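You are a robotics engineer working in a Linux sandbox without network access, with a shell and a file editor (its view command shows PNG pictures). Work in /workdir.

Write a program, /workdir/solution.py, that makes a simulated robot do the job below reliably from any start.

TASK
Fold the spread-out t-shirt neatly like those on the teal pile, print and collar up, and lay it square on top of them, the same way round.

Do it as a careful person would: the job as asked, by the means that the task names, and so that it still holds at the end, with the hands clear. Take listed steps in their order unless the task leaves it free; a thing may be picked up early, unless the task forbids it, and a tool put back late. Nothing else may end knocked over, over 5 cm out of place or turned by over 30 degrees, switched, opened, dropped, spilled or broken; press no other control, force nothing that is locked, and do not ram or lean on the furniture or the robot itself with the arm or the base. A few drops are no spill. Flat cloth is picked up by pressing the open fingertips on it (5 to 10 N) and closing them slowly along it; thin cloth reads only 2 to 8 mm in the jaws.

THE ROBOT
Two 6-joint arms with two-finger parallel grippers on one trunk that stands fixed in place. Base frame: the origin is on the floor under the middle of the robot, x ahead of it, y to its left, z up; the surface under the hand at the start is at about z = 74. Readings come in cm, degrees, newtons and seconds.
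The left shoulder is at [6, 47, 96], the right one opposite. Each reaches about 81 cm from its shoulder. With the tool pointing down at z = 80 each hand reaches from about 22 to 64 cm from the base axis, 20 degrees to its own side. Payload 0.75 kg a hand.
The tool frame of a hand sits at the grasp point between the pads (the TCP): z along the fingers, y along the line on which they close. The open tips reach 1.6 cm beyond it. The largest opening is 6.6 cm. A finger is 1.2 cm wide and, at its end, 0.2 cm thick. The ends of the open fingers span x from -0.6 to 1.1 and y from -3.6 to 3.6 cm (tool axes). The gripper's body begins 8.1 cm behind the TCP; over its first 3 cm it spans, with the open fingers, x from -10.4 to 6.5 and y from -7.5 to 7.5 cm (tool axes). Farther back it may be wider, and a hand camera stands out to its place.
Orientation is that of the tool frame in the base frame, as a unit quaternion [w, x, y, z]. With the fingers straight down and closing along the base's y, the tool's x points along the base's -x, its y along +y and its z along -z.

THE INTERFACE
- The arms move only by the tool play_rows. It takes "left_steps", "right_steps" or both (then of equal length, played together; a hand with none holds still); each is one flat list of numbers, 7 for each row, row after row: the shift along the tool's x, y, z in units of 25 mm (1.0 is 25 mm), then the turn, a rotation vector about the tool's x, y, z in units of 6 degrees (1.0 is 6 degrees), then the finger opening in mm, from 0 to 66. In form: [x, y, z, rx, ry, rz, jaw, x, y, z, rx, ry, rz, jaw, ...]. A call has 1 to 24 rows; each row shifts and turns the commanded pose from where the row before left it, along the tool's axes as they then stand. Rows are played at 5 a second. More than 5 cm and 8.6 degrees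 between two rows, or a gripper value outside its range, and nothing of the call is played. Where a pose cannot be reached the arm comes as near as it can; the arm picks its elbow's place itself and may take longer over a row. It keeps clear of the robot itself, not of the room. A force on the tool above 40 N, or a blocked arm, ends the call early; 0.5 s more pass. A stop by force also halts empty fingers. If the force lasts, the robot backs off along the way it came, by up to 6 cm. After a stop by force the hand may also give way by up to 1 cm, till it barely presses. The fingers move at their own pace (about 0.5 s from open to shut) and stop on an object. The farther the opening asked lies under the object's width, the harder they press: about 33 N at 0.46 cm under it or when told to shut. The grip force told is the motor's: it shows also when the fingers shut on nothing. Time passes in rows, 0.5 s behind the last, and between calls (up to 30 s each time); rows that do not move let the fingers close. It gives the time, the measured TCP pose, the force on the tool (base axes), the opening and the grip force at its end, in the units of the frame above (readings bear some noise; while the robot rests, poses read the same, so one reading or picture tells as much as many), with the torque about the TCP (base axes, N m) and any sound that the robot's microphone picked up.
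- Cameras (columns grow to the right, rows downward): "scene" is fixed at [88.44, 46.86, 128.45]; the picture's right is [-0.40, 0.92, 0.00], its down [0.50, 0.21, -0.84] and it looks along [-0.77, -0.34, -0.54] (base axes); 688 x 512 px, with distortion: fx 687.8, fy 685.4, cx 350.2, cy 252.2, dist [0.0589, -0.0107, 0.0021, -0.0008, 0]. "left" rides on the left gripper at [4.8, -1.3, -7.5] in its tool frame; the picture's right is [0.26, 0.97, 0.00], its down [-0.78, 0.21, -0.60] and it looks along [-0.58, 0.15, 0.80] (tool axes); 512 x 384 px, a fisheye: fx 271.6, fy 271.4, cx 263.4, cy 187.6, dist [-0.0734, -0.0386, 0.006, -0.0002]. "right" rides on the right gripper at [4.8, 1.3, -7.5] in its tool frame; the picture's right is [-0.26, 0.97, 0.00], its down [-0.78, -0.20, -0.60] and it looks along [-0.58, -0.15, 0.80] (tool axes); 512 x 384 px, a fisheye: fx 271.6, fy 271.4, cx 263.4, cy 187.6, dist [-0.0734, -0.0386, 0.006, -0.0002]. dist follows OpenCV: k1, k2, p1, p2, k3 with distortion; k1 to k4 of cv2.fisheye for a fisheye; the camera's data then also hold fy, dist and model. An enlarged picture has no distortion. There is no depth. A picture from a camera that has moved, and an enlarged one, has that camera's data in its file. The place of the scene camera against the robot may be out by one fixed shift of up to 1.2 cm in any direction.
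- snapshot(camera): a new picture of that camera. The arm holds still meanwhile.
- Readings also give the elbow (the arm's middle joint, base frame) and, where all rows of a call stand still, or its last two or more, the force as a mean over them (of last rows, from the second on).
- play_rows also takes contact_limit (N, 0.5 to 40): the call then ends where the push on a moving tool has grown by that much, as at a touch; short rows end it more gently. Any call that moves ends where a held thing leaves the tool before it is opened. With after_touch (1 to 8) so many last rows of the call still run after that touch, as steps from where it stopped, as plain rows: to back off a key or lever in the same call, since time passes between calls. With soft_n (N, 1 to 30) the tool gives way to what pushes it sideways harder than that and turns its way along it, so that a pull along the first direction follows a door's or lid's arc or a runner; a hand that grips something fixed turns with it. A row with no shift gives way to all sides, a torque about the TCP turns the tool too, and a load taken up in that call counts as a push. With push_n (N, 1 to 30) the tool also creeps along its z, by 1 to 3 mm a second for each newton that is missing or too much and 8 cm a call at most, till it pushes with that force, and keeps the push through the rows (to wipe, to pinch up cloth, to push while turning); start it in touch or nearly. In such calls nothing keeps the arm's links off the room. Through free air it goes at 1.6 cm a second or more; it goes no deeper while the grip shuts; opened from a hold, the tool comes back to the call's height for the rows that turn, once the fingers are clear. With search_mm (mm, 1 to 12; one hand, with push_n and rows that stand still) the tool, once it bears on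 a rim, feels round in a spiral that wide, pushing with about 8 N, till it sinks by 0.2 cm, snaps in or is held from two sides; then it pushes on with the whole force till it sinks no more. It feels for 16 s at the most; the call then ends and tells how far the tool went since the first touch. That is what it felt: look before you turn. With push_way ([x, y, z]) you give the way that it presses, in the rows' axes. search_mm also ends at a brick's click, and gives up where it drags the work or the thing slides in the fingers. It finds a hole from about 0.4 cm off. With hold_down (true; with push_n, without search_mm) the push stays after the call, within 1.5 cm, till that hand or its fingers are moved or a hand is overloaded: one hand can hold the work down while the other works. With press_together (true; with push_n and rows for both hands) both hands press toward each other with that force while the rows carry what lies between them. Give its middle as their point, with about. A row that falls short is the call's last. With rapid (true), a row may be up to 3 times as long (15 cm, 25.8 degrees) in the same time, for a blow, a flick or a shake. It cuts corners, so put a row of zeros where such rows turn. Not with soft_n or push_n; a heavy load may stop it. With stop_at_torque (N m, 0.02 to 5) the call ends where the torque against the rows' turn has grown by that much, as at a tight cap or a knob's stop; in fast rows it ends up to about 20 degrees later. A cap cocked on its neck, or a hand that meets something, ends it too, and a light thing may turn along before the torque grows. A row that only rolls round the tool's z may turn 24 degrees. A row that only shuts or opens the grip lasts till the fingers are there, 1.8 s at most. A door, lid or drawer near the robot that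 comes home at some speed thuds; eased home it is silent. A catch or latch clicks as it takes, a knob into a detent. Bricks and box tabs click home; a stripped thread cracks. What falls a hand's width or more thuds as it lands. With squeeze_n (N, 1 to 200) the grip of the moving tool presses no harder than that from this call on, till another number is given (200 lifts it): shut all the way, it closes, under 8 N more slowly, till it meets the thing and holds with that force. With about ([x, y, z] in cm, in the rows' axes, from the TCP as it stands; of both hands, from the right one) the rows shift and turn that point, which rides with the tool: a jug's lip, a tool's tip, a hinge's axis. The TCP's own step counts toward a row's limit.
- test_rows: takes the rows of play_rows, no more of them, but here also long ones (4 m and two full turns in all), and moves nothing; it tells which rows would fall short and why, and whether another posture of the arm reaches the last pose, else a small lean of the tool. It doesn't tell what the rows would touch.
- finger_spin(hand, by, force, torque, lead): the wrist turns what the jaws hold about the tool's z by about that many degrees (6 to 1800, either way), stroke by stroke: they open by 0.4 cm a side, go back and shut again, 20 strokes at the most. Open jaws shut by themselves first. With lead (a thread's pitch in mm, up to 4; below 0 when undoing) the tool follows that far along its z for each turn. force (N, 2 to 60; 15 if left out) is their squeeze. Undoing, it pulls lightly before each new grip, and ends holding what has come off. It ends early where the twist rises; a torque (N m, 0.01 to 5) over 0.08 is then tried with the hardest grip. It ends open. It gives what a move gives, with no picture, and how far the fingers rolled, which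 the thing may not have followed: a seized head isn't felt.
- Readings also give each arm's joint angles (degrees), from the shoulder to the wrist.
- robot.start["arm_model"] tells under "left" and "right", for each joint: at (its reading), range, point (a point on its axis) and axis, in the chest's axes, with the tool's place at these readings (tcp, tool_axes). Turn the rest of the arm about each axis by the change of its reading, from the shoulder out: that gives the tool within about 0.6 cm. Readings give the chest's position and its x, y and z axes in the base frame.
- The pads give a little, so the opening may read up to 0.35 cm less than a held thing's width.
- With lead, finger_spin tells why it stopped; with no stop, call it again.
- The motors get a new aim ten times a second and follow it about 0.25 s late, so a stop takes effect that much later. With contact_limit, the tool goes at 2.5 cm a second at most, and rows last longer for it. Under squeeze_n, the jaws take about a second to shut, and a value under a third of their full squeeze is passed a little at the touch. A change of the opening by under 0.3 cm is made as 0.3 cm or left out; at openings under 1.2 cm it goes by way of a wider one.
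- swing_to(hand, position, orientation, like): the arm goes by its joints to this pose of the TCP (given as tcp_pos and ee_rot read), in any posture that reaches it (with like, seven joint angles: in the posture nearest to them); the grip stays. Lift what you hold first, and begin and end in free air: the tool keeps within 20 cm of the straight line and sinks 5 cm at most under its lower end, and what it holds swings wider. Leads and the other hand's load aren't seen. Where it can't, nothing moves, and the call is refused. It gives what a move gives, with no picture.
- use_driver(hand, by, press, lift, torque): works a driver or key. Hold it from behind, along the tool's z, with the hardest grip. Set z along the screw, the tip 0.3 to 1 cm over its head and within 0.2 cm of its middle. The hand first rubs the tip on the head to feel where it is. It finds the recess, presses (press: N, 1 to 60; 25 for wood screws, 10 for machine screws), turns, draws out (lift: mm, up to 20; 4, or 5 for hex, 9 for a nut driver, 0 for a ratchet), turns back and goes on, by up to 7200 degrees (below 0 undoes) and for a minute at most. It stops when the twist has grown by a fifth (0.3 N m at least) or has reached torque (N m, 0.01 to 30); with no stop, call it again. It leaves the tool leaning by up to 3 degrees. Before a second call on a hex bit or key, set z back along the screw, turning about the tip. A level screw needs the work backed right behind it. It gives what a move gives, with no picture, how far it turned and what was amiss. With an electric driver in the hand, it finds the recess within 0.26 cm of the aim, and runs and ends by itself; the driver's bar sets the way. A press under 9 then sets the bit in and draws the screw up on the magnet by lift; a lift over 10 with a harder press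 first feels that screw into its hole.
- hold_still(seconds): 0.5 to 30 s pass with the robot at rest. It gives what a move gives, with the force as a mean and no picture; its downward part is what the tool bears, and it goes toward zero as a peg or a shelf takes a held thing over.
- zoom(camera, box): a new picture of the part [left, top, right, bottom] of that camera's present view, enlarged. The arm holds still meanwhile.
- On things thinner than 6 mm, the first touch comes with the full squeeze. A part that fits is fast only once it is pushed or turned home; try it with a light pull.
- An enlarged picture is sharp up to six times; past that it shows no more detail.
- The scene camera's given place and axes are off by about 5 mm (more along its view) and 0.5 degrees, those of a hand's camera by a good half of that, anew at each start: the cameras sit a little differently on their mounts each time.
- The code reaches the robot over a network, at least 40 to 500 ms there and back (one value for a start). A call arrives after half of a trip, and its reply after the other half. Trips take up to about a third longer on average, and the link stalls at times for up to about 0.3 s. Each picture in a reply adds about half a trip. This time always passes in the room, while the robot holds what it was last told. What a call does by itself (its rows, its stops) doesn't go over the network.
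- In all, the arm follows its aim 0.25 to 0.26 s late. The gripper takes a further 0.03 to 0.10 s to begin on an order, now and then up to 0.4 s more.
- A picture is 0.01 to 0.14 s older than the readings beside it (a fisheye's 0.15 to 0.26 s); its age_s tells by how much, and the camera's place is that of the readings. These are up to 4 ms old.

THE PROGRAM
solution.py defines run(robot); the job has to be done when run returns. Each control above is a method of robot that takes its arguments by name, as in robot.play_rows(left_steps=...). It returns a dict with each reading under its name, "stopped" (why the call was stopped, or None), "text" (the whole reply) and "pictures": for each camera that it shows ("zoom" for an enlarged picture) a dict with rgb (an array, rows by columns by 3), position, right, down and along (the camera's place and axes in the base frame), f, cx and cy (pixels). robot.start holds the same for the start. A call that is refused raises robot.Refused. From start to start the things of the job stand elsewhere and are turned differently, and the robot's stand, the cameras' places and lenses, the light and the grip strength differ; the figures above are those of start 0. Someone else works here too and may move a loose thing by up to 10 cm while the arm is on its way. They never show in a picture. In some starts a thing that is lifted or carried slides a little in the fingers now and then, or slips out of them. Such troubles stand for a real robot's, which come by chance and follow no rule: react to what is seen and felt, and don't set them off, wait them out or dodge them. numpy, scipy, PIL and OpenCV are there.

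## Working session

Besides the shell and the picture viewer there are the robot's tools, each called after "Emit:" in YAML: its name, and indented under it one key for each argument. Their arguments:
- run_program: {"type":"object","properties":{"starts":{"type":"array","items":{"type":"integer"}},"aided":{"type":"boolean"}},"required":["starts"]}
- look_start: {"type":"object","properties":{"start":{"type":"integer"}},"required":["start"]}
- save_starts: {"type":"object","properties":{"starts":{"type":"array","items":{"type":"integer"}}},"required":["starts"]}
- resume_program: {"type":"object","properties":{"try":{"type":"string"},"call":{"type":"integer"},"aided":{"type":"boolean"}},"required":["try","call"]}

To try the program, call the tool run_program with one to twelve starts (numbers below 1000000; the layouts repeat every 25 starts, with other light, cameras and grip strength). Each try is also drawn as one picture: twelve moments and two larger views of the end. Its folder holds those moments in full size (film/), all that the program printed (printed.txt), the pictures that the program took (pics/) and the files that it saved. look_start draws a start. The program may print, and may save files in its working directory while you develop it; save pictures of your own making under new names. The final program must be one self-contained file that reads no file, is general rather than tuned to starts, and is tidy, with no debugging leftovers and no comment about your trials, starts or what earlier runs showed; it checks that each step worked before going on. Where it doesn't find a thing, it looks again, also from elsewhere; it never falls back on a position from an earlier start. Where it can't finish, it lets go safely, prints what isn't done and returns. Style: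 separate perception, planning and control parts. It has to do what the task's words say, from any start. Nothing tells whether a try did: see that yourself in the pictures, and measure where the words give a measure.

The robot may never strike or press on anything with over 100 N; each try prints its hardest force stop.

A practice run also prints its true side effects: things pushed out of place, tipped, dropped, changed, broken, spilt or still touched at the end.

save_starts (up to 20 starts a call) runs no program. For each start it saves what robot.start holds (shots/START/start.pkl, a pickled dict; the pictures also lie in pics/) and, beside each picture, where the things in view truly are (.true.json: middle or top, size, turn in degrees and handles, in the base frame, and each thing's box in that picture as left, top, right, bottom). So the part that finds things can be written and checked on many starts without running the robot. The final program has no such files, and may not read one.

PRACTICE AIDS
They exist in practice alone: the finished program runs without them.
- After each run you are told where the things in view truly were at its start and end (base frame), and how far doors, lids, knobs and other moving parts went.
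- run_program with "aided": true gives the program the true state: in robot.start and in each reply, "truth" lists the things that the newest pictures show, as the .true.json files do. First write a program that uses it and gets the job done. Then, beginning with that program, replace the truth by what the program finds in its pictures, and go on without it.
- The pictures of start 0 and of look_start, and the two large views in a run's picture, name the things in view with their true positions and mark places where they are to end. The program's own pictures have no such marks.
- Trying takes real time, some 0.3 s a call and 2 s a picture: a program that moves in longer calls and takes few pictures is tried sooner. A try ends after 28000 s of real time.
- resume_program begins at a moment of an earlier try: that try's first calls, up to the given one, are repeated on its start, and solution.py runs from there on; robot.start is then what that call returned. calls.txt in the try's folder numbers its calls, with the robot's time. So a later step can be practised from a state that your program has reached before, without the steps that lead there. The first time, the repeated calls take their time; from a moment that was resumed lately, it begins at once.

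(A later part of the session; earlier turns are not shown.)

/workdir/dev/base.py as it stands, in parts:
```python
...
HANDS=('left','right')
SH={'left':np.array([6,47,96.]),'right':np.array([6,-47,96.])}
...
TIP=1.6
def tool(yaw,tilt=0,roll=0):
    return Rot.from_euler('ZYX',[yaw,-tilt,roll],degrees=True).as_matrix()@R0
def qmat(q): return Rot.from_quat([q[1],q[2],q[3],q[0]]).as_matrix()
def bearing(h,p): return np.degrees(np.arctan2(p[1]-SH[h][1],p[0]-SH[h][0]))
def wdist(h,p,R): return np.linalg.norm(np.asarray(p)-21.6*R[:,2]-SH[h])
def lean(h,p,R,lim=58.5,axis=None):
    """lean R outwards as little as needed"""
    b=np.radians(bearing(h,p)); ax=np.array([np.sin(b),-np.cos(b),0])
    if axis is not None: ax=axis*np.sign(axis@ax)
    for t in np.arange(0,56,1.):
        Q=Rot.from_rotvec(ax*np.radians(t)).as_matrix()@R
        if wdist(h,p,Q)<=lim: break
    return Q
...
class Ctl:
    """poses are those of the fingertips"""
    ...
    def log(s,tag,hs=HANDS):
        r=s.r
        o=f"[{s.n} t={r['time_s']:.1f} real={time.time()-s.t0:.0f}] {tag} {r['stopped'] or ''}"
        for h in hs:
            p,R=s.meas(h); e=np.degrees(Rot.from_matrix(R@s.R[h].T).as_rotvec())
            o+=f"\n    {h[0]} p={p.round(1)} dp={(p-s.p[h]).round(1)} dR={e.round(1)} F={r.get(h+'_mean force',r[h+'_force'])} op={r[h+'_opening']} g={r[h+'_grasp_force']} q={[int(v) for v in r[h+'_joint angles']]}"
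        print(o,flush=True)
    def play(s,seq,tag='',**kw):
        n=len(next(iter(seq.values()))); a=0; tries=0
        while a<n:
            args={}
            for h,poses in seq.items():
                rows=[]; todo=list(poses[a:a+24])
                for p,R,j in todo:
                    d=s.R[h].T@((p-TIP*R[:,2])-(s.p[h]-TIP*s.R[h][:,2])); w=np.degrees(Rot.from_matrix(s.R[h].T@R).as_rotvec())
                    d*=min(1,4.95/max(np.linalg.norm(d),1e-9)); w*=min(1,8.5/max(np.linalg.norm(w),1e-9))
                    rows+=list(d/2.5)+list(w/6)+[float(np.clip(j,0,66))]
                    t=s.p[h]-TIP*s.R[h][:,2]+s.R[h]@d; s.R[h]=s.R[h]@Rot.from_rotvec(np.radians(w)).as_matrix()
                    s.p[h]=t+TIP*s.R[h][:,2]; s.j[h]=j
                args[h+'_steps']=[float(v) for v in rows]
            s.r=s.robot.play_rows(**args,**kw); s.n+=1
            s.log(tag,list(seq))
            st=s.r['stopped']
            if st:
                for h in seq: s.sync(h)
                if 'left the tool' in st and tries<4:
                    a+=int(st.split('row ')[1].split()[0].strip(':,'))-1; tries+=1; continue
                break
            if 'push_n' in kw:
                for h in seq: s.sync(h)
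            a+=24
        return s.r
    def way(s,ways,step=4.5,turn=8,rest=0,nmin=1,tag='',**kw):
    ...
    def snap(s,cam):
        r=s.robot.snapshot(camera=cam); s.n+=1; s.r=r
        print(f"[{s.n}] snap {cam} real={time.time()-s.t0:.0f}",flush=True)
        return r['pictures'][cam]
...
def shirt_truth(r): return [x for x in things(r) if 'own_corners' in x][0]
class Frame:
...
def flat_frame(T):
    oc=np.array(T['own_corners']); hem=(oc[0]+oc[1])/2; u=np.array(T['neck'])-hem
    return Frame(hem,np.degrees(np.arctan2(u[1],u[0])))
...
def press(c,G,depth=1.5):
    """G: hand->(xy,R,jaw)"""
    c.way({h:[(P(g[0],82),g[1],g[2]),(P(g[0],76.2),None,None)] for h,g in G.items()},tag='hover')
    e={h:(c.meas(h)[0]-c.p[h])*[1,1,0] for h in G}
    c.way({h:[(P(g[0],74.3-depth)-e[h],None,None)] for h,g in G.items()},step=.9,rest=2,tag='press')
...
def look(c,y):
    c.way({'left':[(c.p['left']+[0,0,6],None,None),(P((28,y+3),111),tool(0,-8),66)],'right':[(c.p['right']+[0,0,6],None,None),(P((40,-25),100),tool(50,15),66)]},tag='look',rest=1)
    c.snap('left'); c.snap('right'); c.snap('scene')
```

Emit:
run_program:
  starts: [3,7,8]
  aided: true

```text
start 3: the program ran to its end; ended at 26 s after 23 calls; force stops 0; side effects: none; picture: runs/004_start3/film.png
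truly, at the start (base frame, cm): spread teal t-shirt middle [41.2, 14.2, 74.2], its own corners (two of the hem, then the upper outer ends) [[17.9, -2.3, 74.2], [18.2, 31.0, 74.2], [52.9, 39.3, 74.3], [52.5, -11.1, 74.3]], the middle of its top edge [61.5, 14.1, 74.2], 100% lying open; folded teal t-shirt middle [33.1, -27.5, 77.1], turned -89.0 degrees; folded teal t-shirt middle [33.0, -28.3, 75.0], turned -91.0 degrees
truly, at the end (base frame, cm): spread teal t-shirt middle [41.6, 11.6, 74.2], its own corners (two of the hem, then the upper outer ends) [[18.2, -4.4, 74.2], [19.5, 28.6, 74.2], [52.9, 36.6, 74.2], [52.2, -13.5, 74.1]], the middle of its top edge [61.6, 11.4, 74.2], 100% lying open; folded teal t-shirt middle [33.1, -27.5, 77.1], turned -89.0 degrees; folded teal t-shirt middle [33.0, -28.3, 75.0], turned -91.0 degrees
eal=43
[7] snap scene real=44
TRUE [[0.0, -6.3], [1.5, 26.8], [34.9, 34.8], [34.0, -15.2], [43.6, 9.5]] z [74.2, 74.2, 74.2, 74.1, 74.2] top 74.8 open 1.0
[18.75 12.25] -1.0027408931274175
[8 t=10.9 real=46] hover 
    l p=[22.5  7.4 86.6] dp=[ 1.6  9.8 10.4] dR=[-0.2  0.9  0.5] F=[0.8, 0.2, 1.1] op=3.51 g=0.1 q=[66, 20, 0, 96, 1, 63, 65]
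    r p=[47.3 -2.9 86.5] dp=[-2.1  5.9 10.3] dR=[ 2.  -2.3  6.2] F=[-3.3, -2.2, 0.3] op=3.51 g=0.0 q=[47, 64, 0, 17, 0, 95, 16]
[9 t=14.3 real=49] press 
    l p=[20.7 -2.1 82.7] dp=[ 1.3 10.1  9.9] dR=[0.5 0.8 0.1] F=[-1.53, 5.2, -0.17] op=3.0 g=0.0 q=[73, 39, 0, 72, 0, 68, 71]
    r p=[50.  -8.2 81.9] dp=[-1.6  6.5  9.1] dR=[ 1.3 -1.5  5.7] F=[7.76, 7.45, -1.04] op=3.0 g=0.0 q=[41, 56, 0, 42, 0, 79, 11]
[10] snap left real=50
[11] snap right real=51
[12 t=17.1 real=53] close 
    l p=[20.8 -2.1 82.9] dp=[ 1.3 10.1 10. ] dR=[0.5 0.8 0.2] F=[-1.3, 5.7, 0.4] op=0.0 g=25.0 q=[73, 39, 0, 72, 0, 69, 71]
    r p=[49.9 -8.3 82. ] dp=[-1.7  6.5  9.1] dR=[ 1.1 -1.4  5.7] F=[-0.3, -0.3, -0.9] op=0.0 g=25.1 q=[41, 55, 0, 42, 0, 79, 11]
[13] snap left real=54
[14] snap right real=55
[15 t=18.7 real=57] fold1 
    l p=[22.5  7.6 85.1] dp=[1.4 4.6 5.4] dR=[1.2 1.3 0.2] F=[2.2, -4.4, -1.1] op=0.0 g=25.7 q=[67, 22, 0, 96, 0, 62, 65]
    r p=[47.2 -2.9 86.5] dp=[-2.4 -5.3  2. ] dR=[-15.7  11.7   6. ] F=[-0.8, -1.7, 0.4] op=0.0 g=25.4 q=[47, 66, 0, 13, 0, 98, 16]
[16] snap scene real=58
[17 t=21.1 real=61] fold2 
    l p=[22.3 12.7 82.4] dp=[1.2 4.5 6.4] dR=[0.2 0.9 0.1] F=[0.8, -1.4, 0.5] op=0.0 g=26.1 q=[64, 17, 0, 111, 0, 51, 62]
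    r p=[44.7  5.2 74.9] dp=[-5.1 -8.4 -1.1] dR=[-16.2  11.9   5.3] F=[4.5, 5.4, 0.0] op=0.0 g=25.1 q=[51, 55, 0, 64, 9, 30, 16]
[18] snap scene real=63
[19 t=22.5 real=71] open 
    l p=[22.3 12.8 82.3] dp=[1.1 4.5 6.3] dR=[0.  0.8 0.1] F=[1.15, -1.85, 0.6] op=2.52 g=0.1 q=[64, 17, 0, 111, 0, 51, 62]
    r p=[44.5  5.5 75.2] dp=[-5.3 -8.1 -0.8] dR=[-15.6  11.4   5.7] F=[3.45, 4.54, -0.69] op=2.48 g=0.0 q=[52, 54, 0, 65, 10, 29, 15]
[20 t=25.6 real=78] look 
    l p=[ 28.8   9.8 113.7] dp=[0.8 4.8 2.7] dR=[ 0.  -0.3  0.1] F=[-2.4, 3.5, -3.8] op=6.14 g=0.1 q=[55, 28, 0, 30, 7, 125, 59]
    r p=[ 44.4 -22.5 106.4] dp=[4.4 2.5 6.4] dR=[-11.8  11.4   2.9] F=[1.6, 1.0, -1.7] op=6.18 g=0.0 q=[32, 22, 0, 55, 0, 104, -20]
[21] snap left real=79
[22] snap right real=80
[23] snap scene real=81
TRUE [[-0.3, -16.7], [0.5, 16.4], [33.7, 24.9], [33.9, -25.2], [42.9, -0.1]] z [74.2, 74.2, 74.2, 74.1, 74.2] top 74.9 open 1.0

start 7: the program ran to its end; ended at 27 s after 23 calls; force stops 0; side effects: none; picture: runs/004_start7/film.png
truly, at the start (base frame, cm): spread teal t-shirt middle [42.5, 13.4, 74.2], its own corners (two of the hem, then the upper outer ends) [[19.0, -2.7, 74.2], [19.8, 30.6, 74.2], [54.6, 38.3, 74.3], [53.4, -12.1, 74.3]], the middle of its top edge [62.8, 12.9, 74.2], 100% lying open; folded teal t-shirt middle [33.1, -27.5, 77.1], turned -89.0 degrees; folded teal t-shirt middle [33.0, -28.3, 75.0], turned -91.0 degrees
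truly, at the end (base frame, cm): spread teal t-shirt middle [41.6, 3.3, 74.2], its own corners (two of the hem, then the upper outer ends) [[17.9, -12.5, 74.2], [19.5, 20.6, 74.2], [54.1, 27.8, 74.2], [51.7, -21.8, 74.1]], the middle of its top edge [61.6, 2.4, 74.2], 100% lying open; folded teal t-shirt middle [33.1, -27.5, 77.1], turned -89.0 degrees; folded teal t-shirt middle [33.0, -28.3, 75.0], turned -91.0 degrees
l=62
TRUE [[-0.1, -14.5], [1.5, 18.6], [36.1, 25.8], [33.7, -23.8], [43.6, 0.4]] z [74.2, 74.2, 74.2, 74.1, 74.2] top 74.8 open 1.0
[18.7   4.05] -2.202598161765806
[8 t=13.3 real=64] hover 
    l p=[ 21.9 -11.3  77.9] dp=[0.8 0.  1.7] dR=[-0.4 -1.6 -1.2] F=[0.3, -1.5, 0.9] op=3.01 g=0.0 q=[75, 69, 0, 22, -1, 86, -18]
    r p=[ 49.  -16.8  76.6] dp=[0.2 1.8 0.4] dR=[ 0.8  0.2 -0.6] F=[0.8, 0.6, 1.8] op=2.94 g=0.0 q=[34, 46, 0, 71, 0, 61, -77]
[9 t=14.2 real=65] press 
    l p=[ 21.8 -11.1  77. ] dp=[1.5 0.3 4.2] dR=[ 0.3 -1.5 -1.2] F=[-1.1, 1.9, 0.0] op=3.01 g=0.1 q=[75, 69, 0, 24, -1, 85, -18]
    r p=[ 48.9 -16.9  76. ] dp=[0.3 3.5 3.2] dR=[ 0.8  0.  -0.2] F=[1.0, 0.1, 1.3] op=2.94 g=0.0 q=[34, 47, 0, 71, 0, 60, -78]
[10] snap left real=66
[11] snap right real=67
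[12 t=17.5 real=70] close 
    l p=[ 21.8 -10.7  76.2] dp=[1.5 0.7 3.3] dR=[ 1.2 -1.2 -1.2] F=[-0.8, 3.3, -1.2] op=0.0 g=25.8 q=[75, 70, 0, 24, -1, 85, -18]
    r p=[ 48.8 -17.1  75.7] dp=[0.2 3.3 2.8] dR=[0.5 0.2 0. ] F=[-0.3, 0.1, 0.2] op=0.0 g=23.4 q=[34, 47, 0, 72, 0, 60, -78]
[13] snap left real=71
[14] snap right real=72
[15 t=19.9 real=74] fold1 
    l p=[22.5 -6.  83.3] dp=[ 1.2 -0.6  3. ] dR=[ 1.3 -1.2 -1. ] F=[2.1, -7.8, -1.5] op=0.0 g=26.0 q=[73, 48, 0, 53, -1, 78, -19]
    r p=[49.4 -6.5 87.5] dp=[ 0.1 -0.   2.2] dR=[-2.8  3.4  0.1] F=[-0.2, 0.1, 0.2] op=0.0 g=24.0 q=[42, 65, 0, 13, 0, 100, -69]
[16] snap scene real=75
[17 t=22.2 real=77] fold2 
    l p=[23.  -0.3 80. ] dp=[ 1.4 -0.9  4. ] dR=[ 0.5 -1.3 -1. ] F=[1.8, -4.7, 0.0] op=0.0 g=25.3 q=[70, 39, 0, 78, -1, 62, -21]
    r p=[49.7  5.1 78.2] dp=[-0.1 -0.7  2.2] dR=[-2.7  2.9 -0.2] F=[0.3, 0.6, 0.5] op=0.0 g=23.6 q=[49, 64, 0, 35, 0, 55, -62]
[18] snap scene real=78
[19 t=23.4 real=79] open 
    l p=[23.  -0.2 80. ] dp=[ 1.5 -0.9  4. ] dR=[ 0.4 -1.2 -1.5] F=[0.42, -1.62, -0.57] op=2.5 g=0.0 q=[70, 39, 0, 78, -1, 62, -22]
    r p=[49.7  5.1 77.9] dp=[-0.1 -0.7  1.9] dR=[-2.7  2.9 -0.2] F=[0.31, -0.32, 0.99] op=2.5 g=0.0 q=[49, 65, 0, 35, 0, 55, -62]
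[20 t=26.4 real=81] look 
    l p=[ 28.    1.7 108.4] dp=[ 0.  -3.3 -2.6] dR=[ -4.5  -5.2 -22.8] F=[-2.9, 3.2, -6.1] op=5.89 g=0.0 q=[62, 42, 0, 15, 4, 121, 41]
    r p=[ 42.7 -19.3  99.7] dp=[ 2.7  5.7 -0.3] dR=[-3.7 -0.4  9.9] F=[3.3, 1.8, 1.1] op=5.89 g=0.0 q=[35, 11, 0, 85, 3, 71, -25]
[21] snap left real=83
[22] snap right real=84
[23] snap scene real=84
TRUE [[-0.2, -16.6], [0.2, 16.6], [34.5, 25.1], [34.0, -24.6], [42.9, -0.0]] z [74.2, 74.2, 74.2, 74.1, 74.2] top 74.8 open 1.0

start 8: the program ran to its end; ended at 35 s after 23 calls; force stops 0; side effects: none; picture: runs/004_start8/film.png
truly, at the start (base frame, cm): spread teal t-shirt middle [45.2, 12.0, 74.2], its own corners (two of the hem, then the upper outer ends) [[21.8, -4.3, 74.2], [22.3, 29.0, 74.2], [57.0, 37.1, 74.3], [56.3, -13.4, 74.3]], the middle of its top edge [65.5, 11.7, 74.2], 100% lying open; folded teal t-shirt middle [33.1, -27.5, 77.1], turned -89.0 degrees; folded teal t-shirt middle [33.0, -28.3, 75.0], turned -91.0 degrees
truly, at the end (base frame, cm): spread teal t-shirt middle [41.7, 2.7, 74.2], its own corners (two of the hem, then the upper outer ends) [[18.3, -13.5, 74.2], [19.6, 19.6, 74.2], [53.5, 27.5, 74.2], [52.3, -22.1, 74.2]], the middle of its top edge [61.6, 2.2, 74.2], 100% lying open; folded teal t-shirt middle [33.1, -27.5, 77.1], turned -89.0 degrees; folded teal t-shirt middle [33.0, -28.3, 75.0], turned -91.0 degrees
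ght real=70
[7] snap scene real=72
TRUE [[0.3, -15.5], [1.6, 17.6], [35.5, 25.5], [34.3, -24.1], [43.6, 0.2]] z [74.2, 74.2, 74.2, 74.2, 74.2] top 75.0 open 1.0
[18.95  3.05] -1.1417342601579952
[8 t=15.4 real=74] hover 
    l p=[ 22.4 -10.6  83.2] dp=[1.2 2.  7. ] dR=[ 0.3 -0.3 -2. ] F=[0.1, 1.7, 1.2] op=4.01 g=0.1 q=[74, 69, 0, 13, 0, 97, 71]
    r p=[ 49.5 -19.1  82.1] dp=[-0.   0.5  5.9] dR=[ 0.4  0.4 -0.2] F=[-4.6, -3.0, 0.4] op=4.01 g=0.0 q=[32, 40, 0, 72, 0, 67, 8]
[9 t=16.8 real=75] press 
    l p=[ 22.2 -11.2  82.2] dp=[2.3 3.5 9.4] dR=[-0.7 -0.6 -2. ] F=[-0.8, 0.3, 0.5] op=4.01 g=0.1 q=[74, 71, 0, 11, 0, 96, 71]
    r p=[ 49.7 -18.9  81.2] dp=[0.1 1.1 8.4] dR=[ 0.7  0.  -0.2] F=[1.1, 0.9, 1.3] op=4.01 g=0.1 q=[32, 41, 0, 72, 0, 66, 8]
[10] snap left real=77
[11] snap right real=78
[12 t=21.2 real=81] close 
    l p=[ 22.1 -11.   81.8] dp=[2.2 3.6 8.9] dR=[-0.  -0.6 -2. ] F=[0.8, 0.0, 0.0] op=0.0 g=20.4 q=[74, 71, 0, 11, 0, 96, 71]
    r p=[ 49.4 -19.1  80.8] dp=[-0.1  1.   7.9] dR=[0.4 0.5 0. ] F=[-1.6, -1.2, 0.6] op=0.0 g=20.5 q=[32, 41, 0, 72, 0, 66, 8]
[13] snap left real=82
[14] snap right real=83
[15 t=25.0 real=86] fold1 
    l p=[23.4 -3.9 88.3] dp=[2.1 2.4 7.7] dR=[ 0.8 -0.1 -2. ] F=[2.6, -8.0, -0.2] op=0.0 g=20.6 q=[71, 41, 0, 56, 0, 82, 68]
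    r p=[49.6 -9.  93.2] dp=[-0.1 -2.2  7.5] dR=[-3.2  4.3 -0. ] F=[-2.0, -2.0, -1.2] op=0.0 g=20.3 q=[40, 58, 0, 15, 0, 105, 17]
[16] snap scene real=88
[17 t=28.2 real=90] fold2 
    l p=[23.7  2.3 84.4] dp=[2.3 2.3 8.4] dR=[ 0.2 -0.3 -2.1] F=[0.6, -4.1, 0.0] op=0.0 g=20.9 q=[68, 31, 0, 82, 0, 65, 65]
    r p=[49.5  3.  83.1] dp=[-0.5 -2.8  7.1] dR=[-3.4  3.7 -0.1] F=[0.8, 2.2, 1.6] op=0.0 g=20.1 q=[48, 55, 0, 45, 1, 55, 24]
[18] snap scene real=91
[19 t=30.3 real=92] open 
    l p=[23.7  2.3 84.4] dp=[2.3 2.3 8.4] dR=[ 0.2 -0.3 -2.2] F=[1.48, -3.72, -0.46] op=2.5 g=0.1 q=[68, 31, 0, 82, 0, 65, 65]
    r p=[49.4  3.1 83. ] dp=[-0.6 -2.7  7. ] dR=[-3.1  4.1 -0.2] F=[0.07, -0.2, 1.03] op=2.5 g=0.2 q=[48, 55, 0, 45, 2, 55, 24]
[20 t=33.1 real=95] look 
    l p=[ 29.1   4.6 111.9] dp=[ 1.1 -0.4  0.9] dR=[-4.3 -5.1 -1.7] F=[-4.3, 6.1, -8.6] op=5.66 g=0.0 q=[59, 36, 0, 18, 5, 122, 60]
    r p=[ 43.2 -19.6 104.1] dp=[3.2 5.4 4.1] dR=[ 0.6  3.9 -5.8] F=[2.7, 1.9, 1.0] op=5.7 g=0.1 q=[33, 11, 0, 77, 5, 79, -10]
[21] snap left real=96
[22] snap right real=97
[23] snap scene real=99
TRUE [[-0.3, -16.6], [0.3, 16.6], [34.1, 25.1], [33.8, -24.5], [42.7, -0.0]] z [74.2, 74.2, 74.2, 74.2, 74.2] top 75.0 open 1.0
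```

```bash
cd /workdir/dev && python3 - <<'E'
s=open('base.py').read()
s=s.replace("""        print(o,flush=True)
""","""        for l in r['text'].split('\\n'):
            if not l.startswith(('left_','right_','chest','time_s','left joints','right joints')): o+='\\n    >> '+l
        print(o,flush=True)
""")
open('base.py','w').write(s)
E
cat > e3.py <<'E'
def run(robot):
    c=Ctl(robot); T=shirt_truth(robot.start); F=flat_frame(T)
    G=Frame((18,2),0)
    pts={'left':(28,-2),'right':(7,-12)}
    RR={h:lean(h,G(*q,74),tool(bearing(h,G(*q)))) for h,q in pts.items()}
    RR['right']=lean('right',F(*pts['right'],74),tool(bearing('right',G(*pts['right']))))
    press(c,{h:(F(*q),RR[h],20) for h,q in pts.items()},1.2)
    c.way({h:[(c.p[h]+G(*q,0)-F(*q,0),None,None)] for h,q in pts.items()},step=1.2,rest=1,tag='drag')
    print({k:v for k,v in c.r.items() if k not in('text','truth')})
    look(c,2)
    press(c,{'left':((21,-12),tool(0),30),'right':((50,-19),tool(25),30)},-2)
E
cat base.py e3.py > ../solution.py; cat ../runs/004_start3/calls.txt | head -5
```

```text
1 2.6 s play_rows
2 4.0 s play_rows
3 5.3 s play_rows
4 8.3 s play_rows
5 8.4 s snapshot
```

Emit:
run_program:
  starts: [3]
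  aided: true

```text
start 3: the program ran to its end; ended at 15 s after 9 calls; force stops 0; side effects: none; picture: runs/005_start3/film.png
truly, at the start (base frame, cm): spread teal t-shirt middle [41.2, 14.2, 74.2], its own corners (two of the hem, then the upper outer ends) [[17.9, -2.3, 74.2], [18.2, 31.0, 74.2], [52.9, 39.3, 74.3], [52.5, -11.1, 74.3]], the middle of its top edge [61.5, 14.1, 74.2], 100% lying open; folded teal t-shirt middle [33.1, -27.5, 77.1], turned -89.0 degrees; folded teal t-shirt middle [33.0, -28.3, 75.0], turned -91.0 degrees
truly, at the end (base frame, cm): spread teal t-shirt middle [41.5, 11.8, 74.2], its own corners (two of the hem, then the upper outer ends) [[18.0, -4.3, 74.2], [19.5, 28.8, 74.2], [52.9, 36.8, 74.2], [52.0, -13.2, 74.1]], the middle of its top edge [61.6, 11.5, 74.2], 100% lying open; folded teal t-shirt middle [33.1, -27.5, 77.1], turned -89.0 degrees; folded teal t-shirt middle [33.0, -28.3, 75.0], turned -91.0 degrees
dp=[1.3 9.2 1.3] dR=[-0.8 -1.1  0.6] F=[-3.3, 6.8, 14.6] op=1.96 g=0.0 q=[42, 48, 0, 73, 1, 47, -7]
    r p=[24.9  0.2 74. ] dp=[ 0.1 10.4  0.9] dR=[ 0.6 -0.6 -0.4] F=[2.2, 6.7, 4.9] op=2.0 g=0.1 q=[68, 46, 0, 78, 0, 55, 6]
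    >> right hand out of reach, approached as far as the arm can: row 3 (row 3: the arm would meet the robot's body; short by 0.9 cm and 0.0 degrees)
{'stopped': None, 'time_s': 5.3, 'left_tcp_pos': [46.9, 9.56, 76.02], 'left_ee_rot': [0.083, 0.413, 0.906, -0.035], 'left_force': [-3.3, 6.8, 14.6], 'left_moment': [-0.01, 0.09, -0.06], 'left_opening': 1.96, 'left_grasp_force': 0.0, 'left_joint angles': [42.1, 48.4, 0.0, 73.4, 1.2, 47.9, -7.6], 'left_elbow': [25.6, 29.3, 111.52], 'right_tcp_pos': [24.86, 0.16, 75.64], 'right_ee_rot': [0.007, -0.518, 0.855, 0.002], 'right_force': [2.2, 6.7, 4.9], 'right_moment': [-0.05, 0.09, -0.02], 'right_opening': 2.0, 'right_grasp_force': 0.1, 'right_joint angles': [68.3, 46.1, 0.0, 78.2, -0.3, 55.0, 6.0], 'right_elbow': [15.5, -23.09, 112.51], 'right hand out of reach, approached as far as the arm can': "row 3 (row 3: the arm would meet the robot's body; short by 0.9 cm and 0.0 degrees)", "left joints allow a turn about the tool's z of": [160.0, -180.0], "right joints allow a turn about the tool's z of": [120.0, 0.0], 'chest position': [-0.04, 0.01, 95.98], 'chest axes': [[1.0, 0.0, 0.0003], [0.0, 1.0, -0.0001], [-0.0003, 0.0001, 1.0]], 'pictures': {}}
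[4 t=8.3 real=25] look 
    l p=[ 28.3  13.7 110. ] dp=[ 0.3  8.7 -1. ] dR=[1.4 0.5 0.1] F=[0.8, -1.8, -0.4] op=6.59 g=0.1 q=[53, 14, 0, 60, 6, 111, 55]
    r p=[ 39.8 -15.2  99.5] dp=[-0.2  9.8 -0.5] dR=[-0.8  1.  -0.4] F=[-0.4, 0.8, -2.7] op=6.59 g=0.0 q=[42, 11, 0, 86, 2, 69, -7]
[5] snap left real=26
[6] snap right real=27
[7] snap scene real=28
[8 t=11.5 real=31] hover 
    l p=[21.4 -3.2 76.6] dp=[0.4 8.8 0.4] dR=[-0.1 -0.2  0. ] F=[0.8, -0.2, 0.7] op=3.03 g=0.1 q=[73, 46, 0, 71, 0, 61, 73]
    r p=[50.2 -8.9 77.4] dp=[ 0.2 10.1  1.2] dR=[ 0.6  0.  -0.2] F=[0.5, 1.7, 1.6] op=3.03 g=0.0 q=[40, 60, 0, 42, 0, 76, 15]
[9 t=14.5 real=33] press 
    l p=[ 21.  -11.1  76.1] dp=[ 0.5  9.7 -0.2] dR=[ 0.3 -0.3  0.2] F=[0.7, -2.4, 1.6] op=3.03 g=0.1 q=[75, 70, 0, 24, 0, 85, 75]
    r p=[ 49.5 -19.   75.8] dp=[-0.3 10.1 -0.5] dR=[-0.3  1.3 -0.3] F=[5.1, 3.2, -2.6] op=3.03 g=0.0 q=[32, 47, 0, 72, 0, 62, 7]
    >> left hand out of reach, approached as far as the arm can: row 12 (row 12: joint 2 at its end (1 is at the shoulder); short by 0.8 cm and 0.0 degrees)
```

```bash
cd /workdir/dev && python3 - <<'E'
s=open('base.py').read()
s=s.replace("""            st=s.r['stopped']
""","""            st=s.r['stopped'] or next((k for k in s.r if 'out of reach' in k),None)
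""")
s=s.replace('''def lean(h,p,R,lim=58.5,axis=None):''','''def ik(h,p,R):
    """q1,q2,q4,q5,q6,q7 or None"""
    w=np.asarray(p)-21.6*R[:,2]-SH[h]; d=np.linalg.norm(w)
    if d>60.5: return None
    b=np.arctan2(w[1],w[0]); pol=np.arccos(w[2]/d)
    a1=pol-np.arccos((30.6**2+d*d-900)/(2*30.6*d)); a2=pol+np.arccos((900+d*d-30.6**2)/(60*d))
    M=Rot.from_euler('ZY',[b,a2]).as_matrix().T@R
    q5,q6,q7=Rot.from_matrix(M).as_euler('ZYZ',degrees=True)
    return np.array([np.degrees(b),np.degrees(a1)-11.3,np.degrees(a2-a1)+11.3,q5,q6,q7])
def reachable(h,p,R,m=1):
    q=ik(h,p,R)
    return q is not None and q[1]<70-3*m and q[2]>11.3+14*m and q[4]<126-3*m and abs(q[5])<175-3*m
def lean(h,p,R,lim=58.5,axis=None):''')
s=s.replace("if wdist(h,p,Q)<=lim: break","if reachable(h,np.asarray(p),Q): break")
s=s.replace('''        print(f"[{s.n}] snap {cam}''','''        s.shots.append((cam,{k:v for k,v in r.items() if k!='text'}))
        print(f"[{s.n}] snap {cam}''')
open('base.py','w').write(s)
E
python3 - <<'E'
import sys; sys.path.insert(0,'/workdir/dev')
from base import *
for s in (0,1):
  d=pickle.load(open(f'/workdir/shots/{s}/start.pkl','rb'))
  for h in HANDS:
    R=qmat(d[h+'_ee_rot']); print(ik(h,np.array(d[h+'_tcp_pos'])+1.6*R[:,2],R).round(1),d[h+'_joint angles'])
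E
cat > e4.py <<'E'
def rows_to(c,h,poses):
    p0,R0_=c.p[h]-TIP*c.R[h][:,2],c.R[h]; out=[]
    for p,R in poses:
        t=np.array(p)-TIP*R[:,2]
        out+=list(R0_.T@(t-p0)/2.5)+list(np.degrees(Rot.from_matrix(R0_.T@R).as_rotvec())/6)+[30]
        p0,R0_=t,R
    return [float(v) for v in out]
def run(robot):
    c=Ctl(robot); T=shirt_truth(robot.start)
    if T['centre'][0] in (41.2,47.7):
        for y in (0,-12):
            for yaw in (0,45,90):
                for z in (72.5,76):
                    r=robot.test_rows(right_steps=rows_to(c,'right',[((x,y,z),tool(yaw)) for x in range(33,13,-1)]))
                    print('BAR y',y,'yaw',yaw,'z',z,'row1=33:',[l[:230] for l in r['text'].split('\n') if not l.startswith(('left_','right_','chest','time_s','left joints','right joints'))])
        for yl,yr in ((0,0),(-90,90),(90,-90),(-45,45)):
            ds=list(range(30,6,-1))
            r=robot.test_rows(right_steps=rows_to(c,'right',[((35,-d/2,80),tool(yr)) for d in ds]),left_steps=rows_to(c,'left',[((35,d/2,80),tool(yl)) for d in ds]))
            print('ARMS',yl,yr,'row1=30',[l[:230] for l in r['text'].split('\n') if not l.startswith(('left_','right_','chest','time_s','left joints','right joints'))])
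    L=[((28,20,110),0,0),((30,30,112),-20,0),((40,20,105),-40,0),((45,35,110),-80,0),((45,5,100),40,0),((50,20,100),0,10),((35,10,95),0,0),((40,30,90),-45,0),((55,25,110),90,0),((30,40,100),-45,0)]
    Rr=[((28,-5,110),30,0),((30,-20,110),0,0),((35,-10,105),60,0),((45,-10,100),90,0),((30,0,95),40,0),((40,-25,100),90,0),((28,-25,100),20,0),((45,-15,90),60,0),((40,-20,115),60,10),((30,-5,100),20,0)]
    for l,r in zip(L,Rr):
        w={}
        for h,q in (('left',l),('right',r)):
            R=lean(h,q[0],tool(q[1],q[2])); w[h]=[(q[0],R,66)]
        c.way(w,tag='pose',rest=1); c.snap('left'); c.snap('right')
    pickle.dump((robot.start,c.shots),open('shots.pkl','wb'))
E
cat base.py e4.py > ../solution.py
```

```text
[-11.    4.2  82.7   0.1  94.  -10.9] [11.0, 4.2, 0.0, 82.7, 0.0, 94.0, 10.9]
[64.2 36.9 56.9  0.  87.2 64. ] [64.2, 37.0, 0.0, 56.7, 0.0, 87.3, 63.9]
[-25.1   1.9  92.2   0.1  86.7 -25. ] [25.0, 2.0, 0.0, 92.2, -0.1, 86.6, 24.9]
[54.2 26.9 59.6 -0.  94.5 53.9] [54.2, 27.0, 0.0, 59.5, 0.1, 94.5, 53.9]
```

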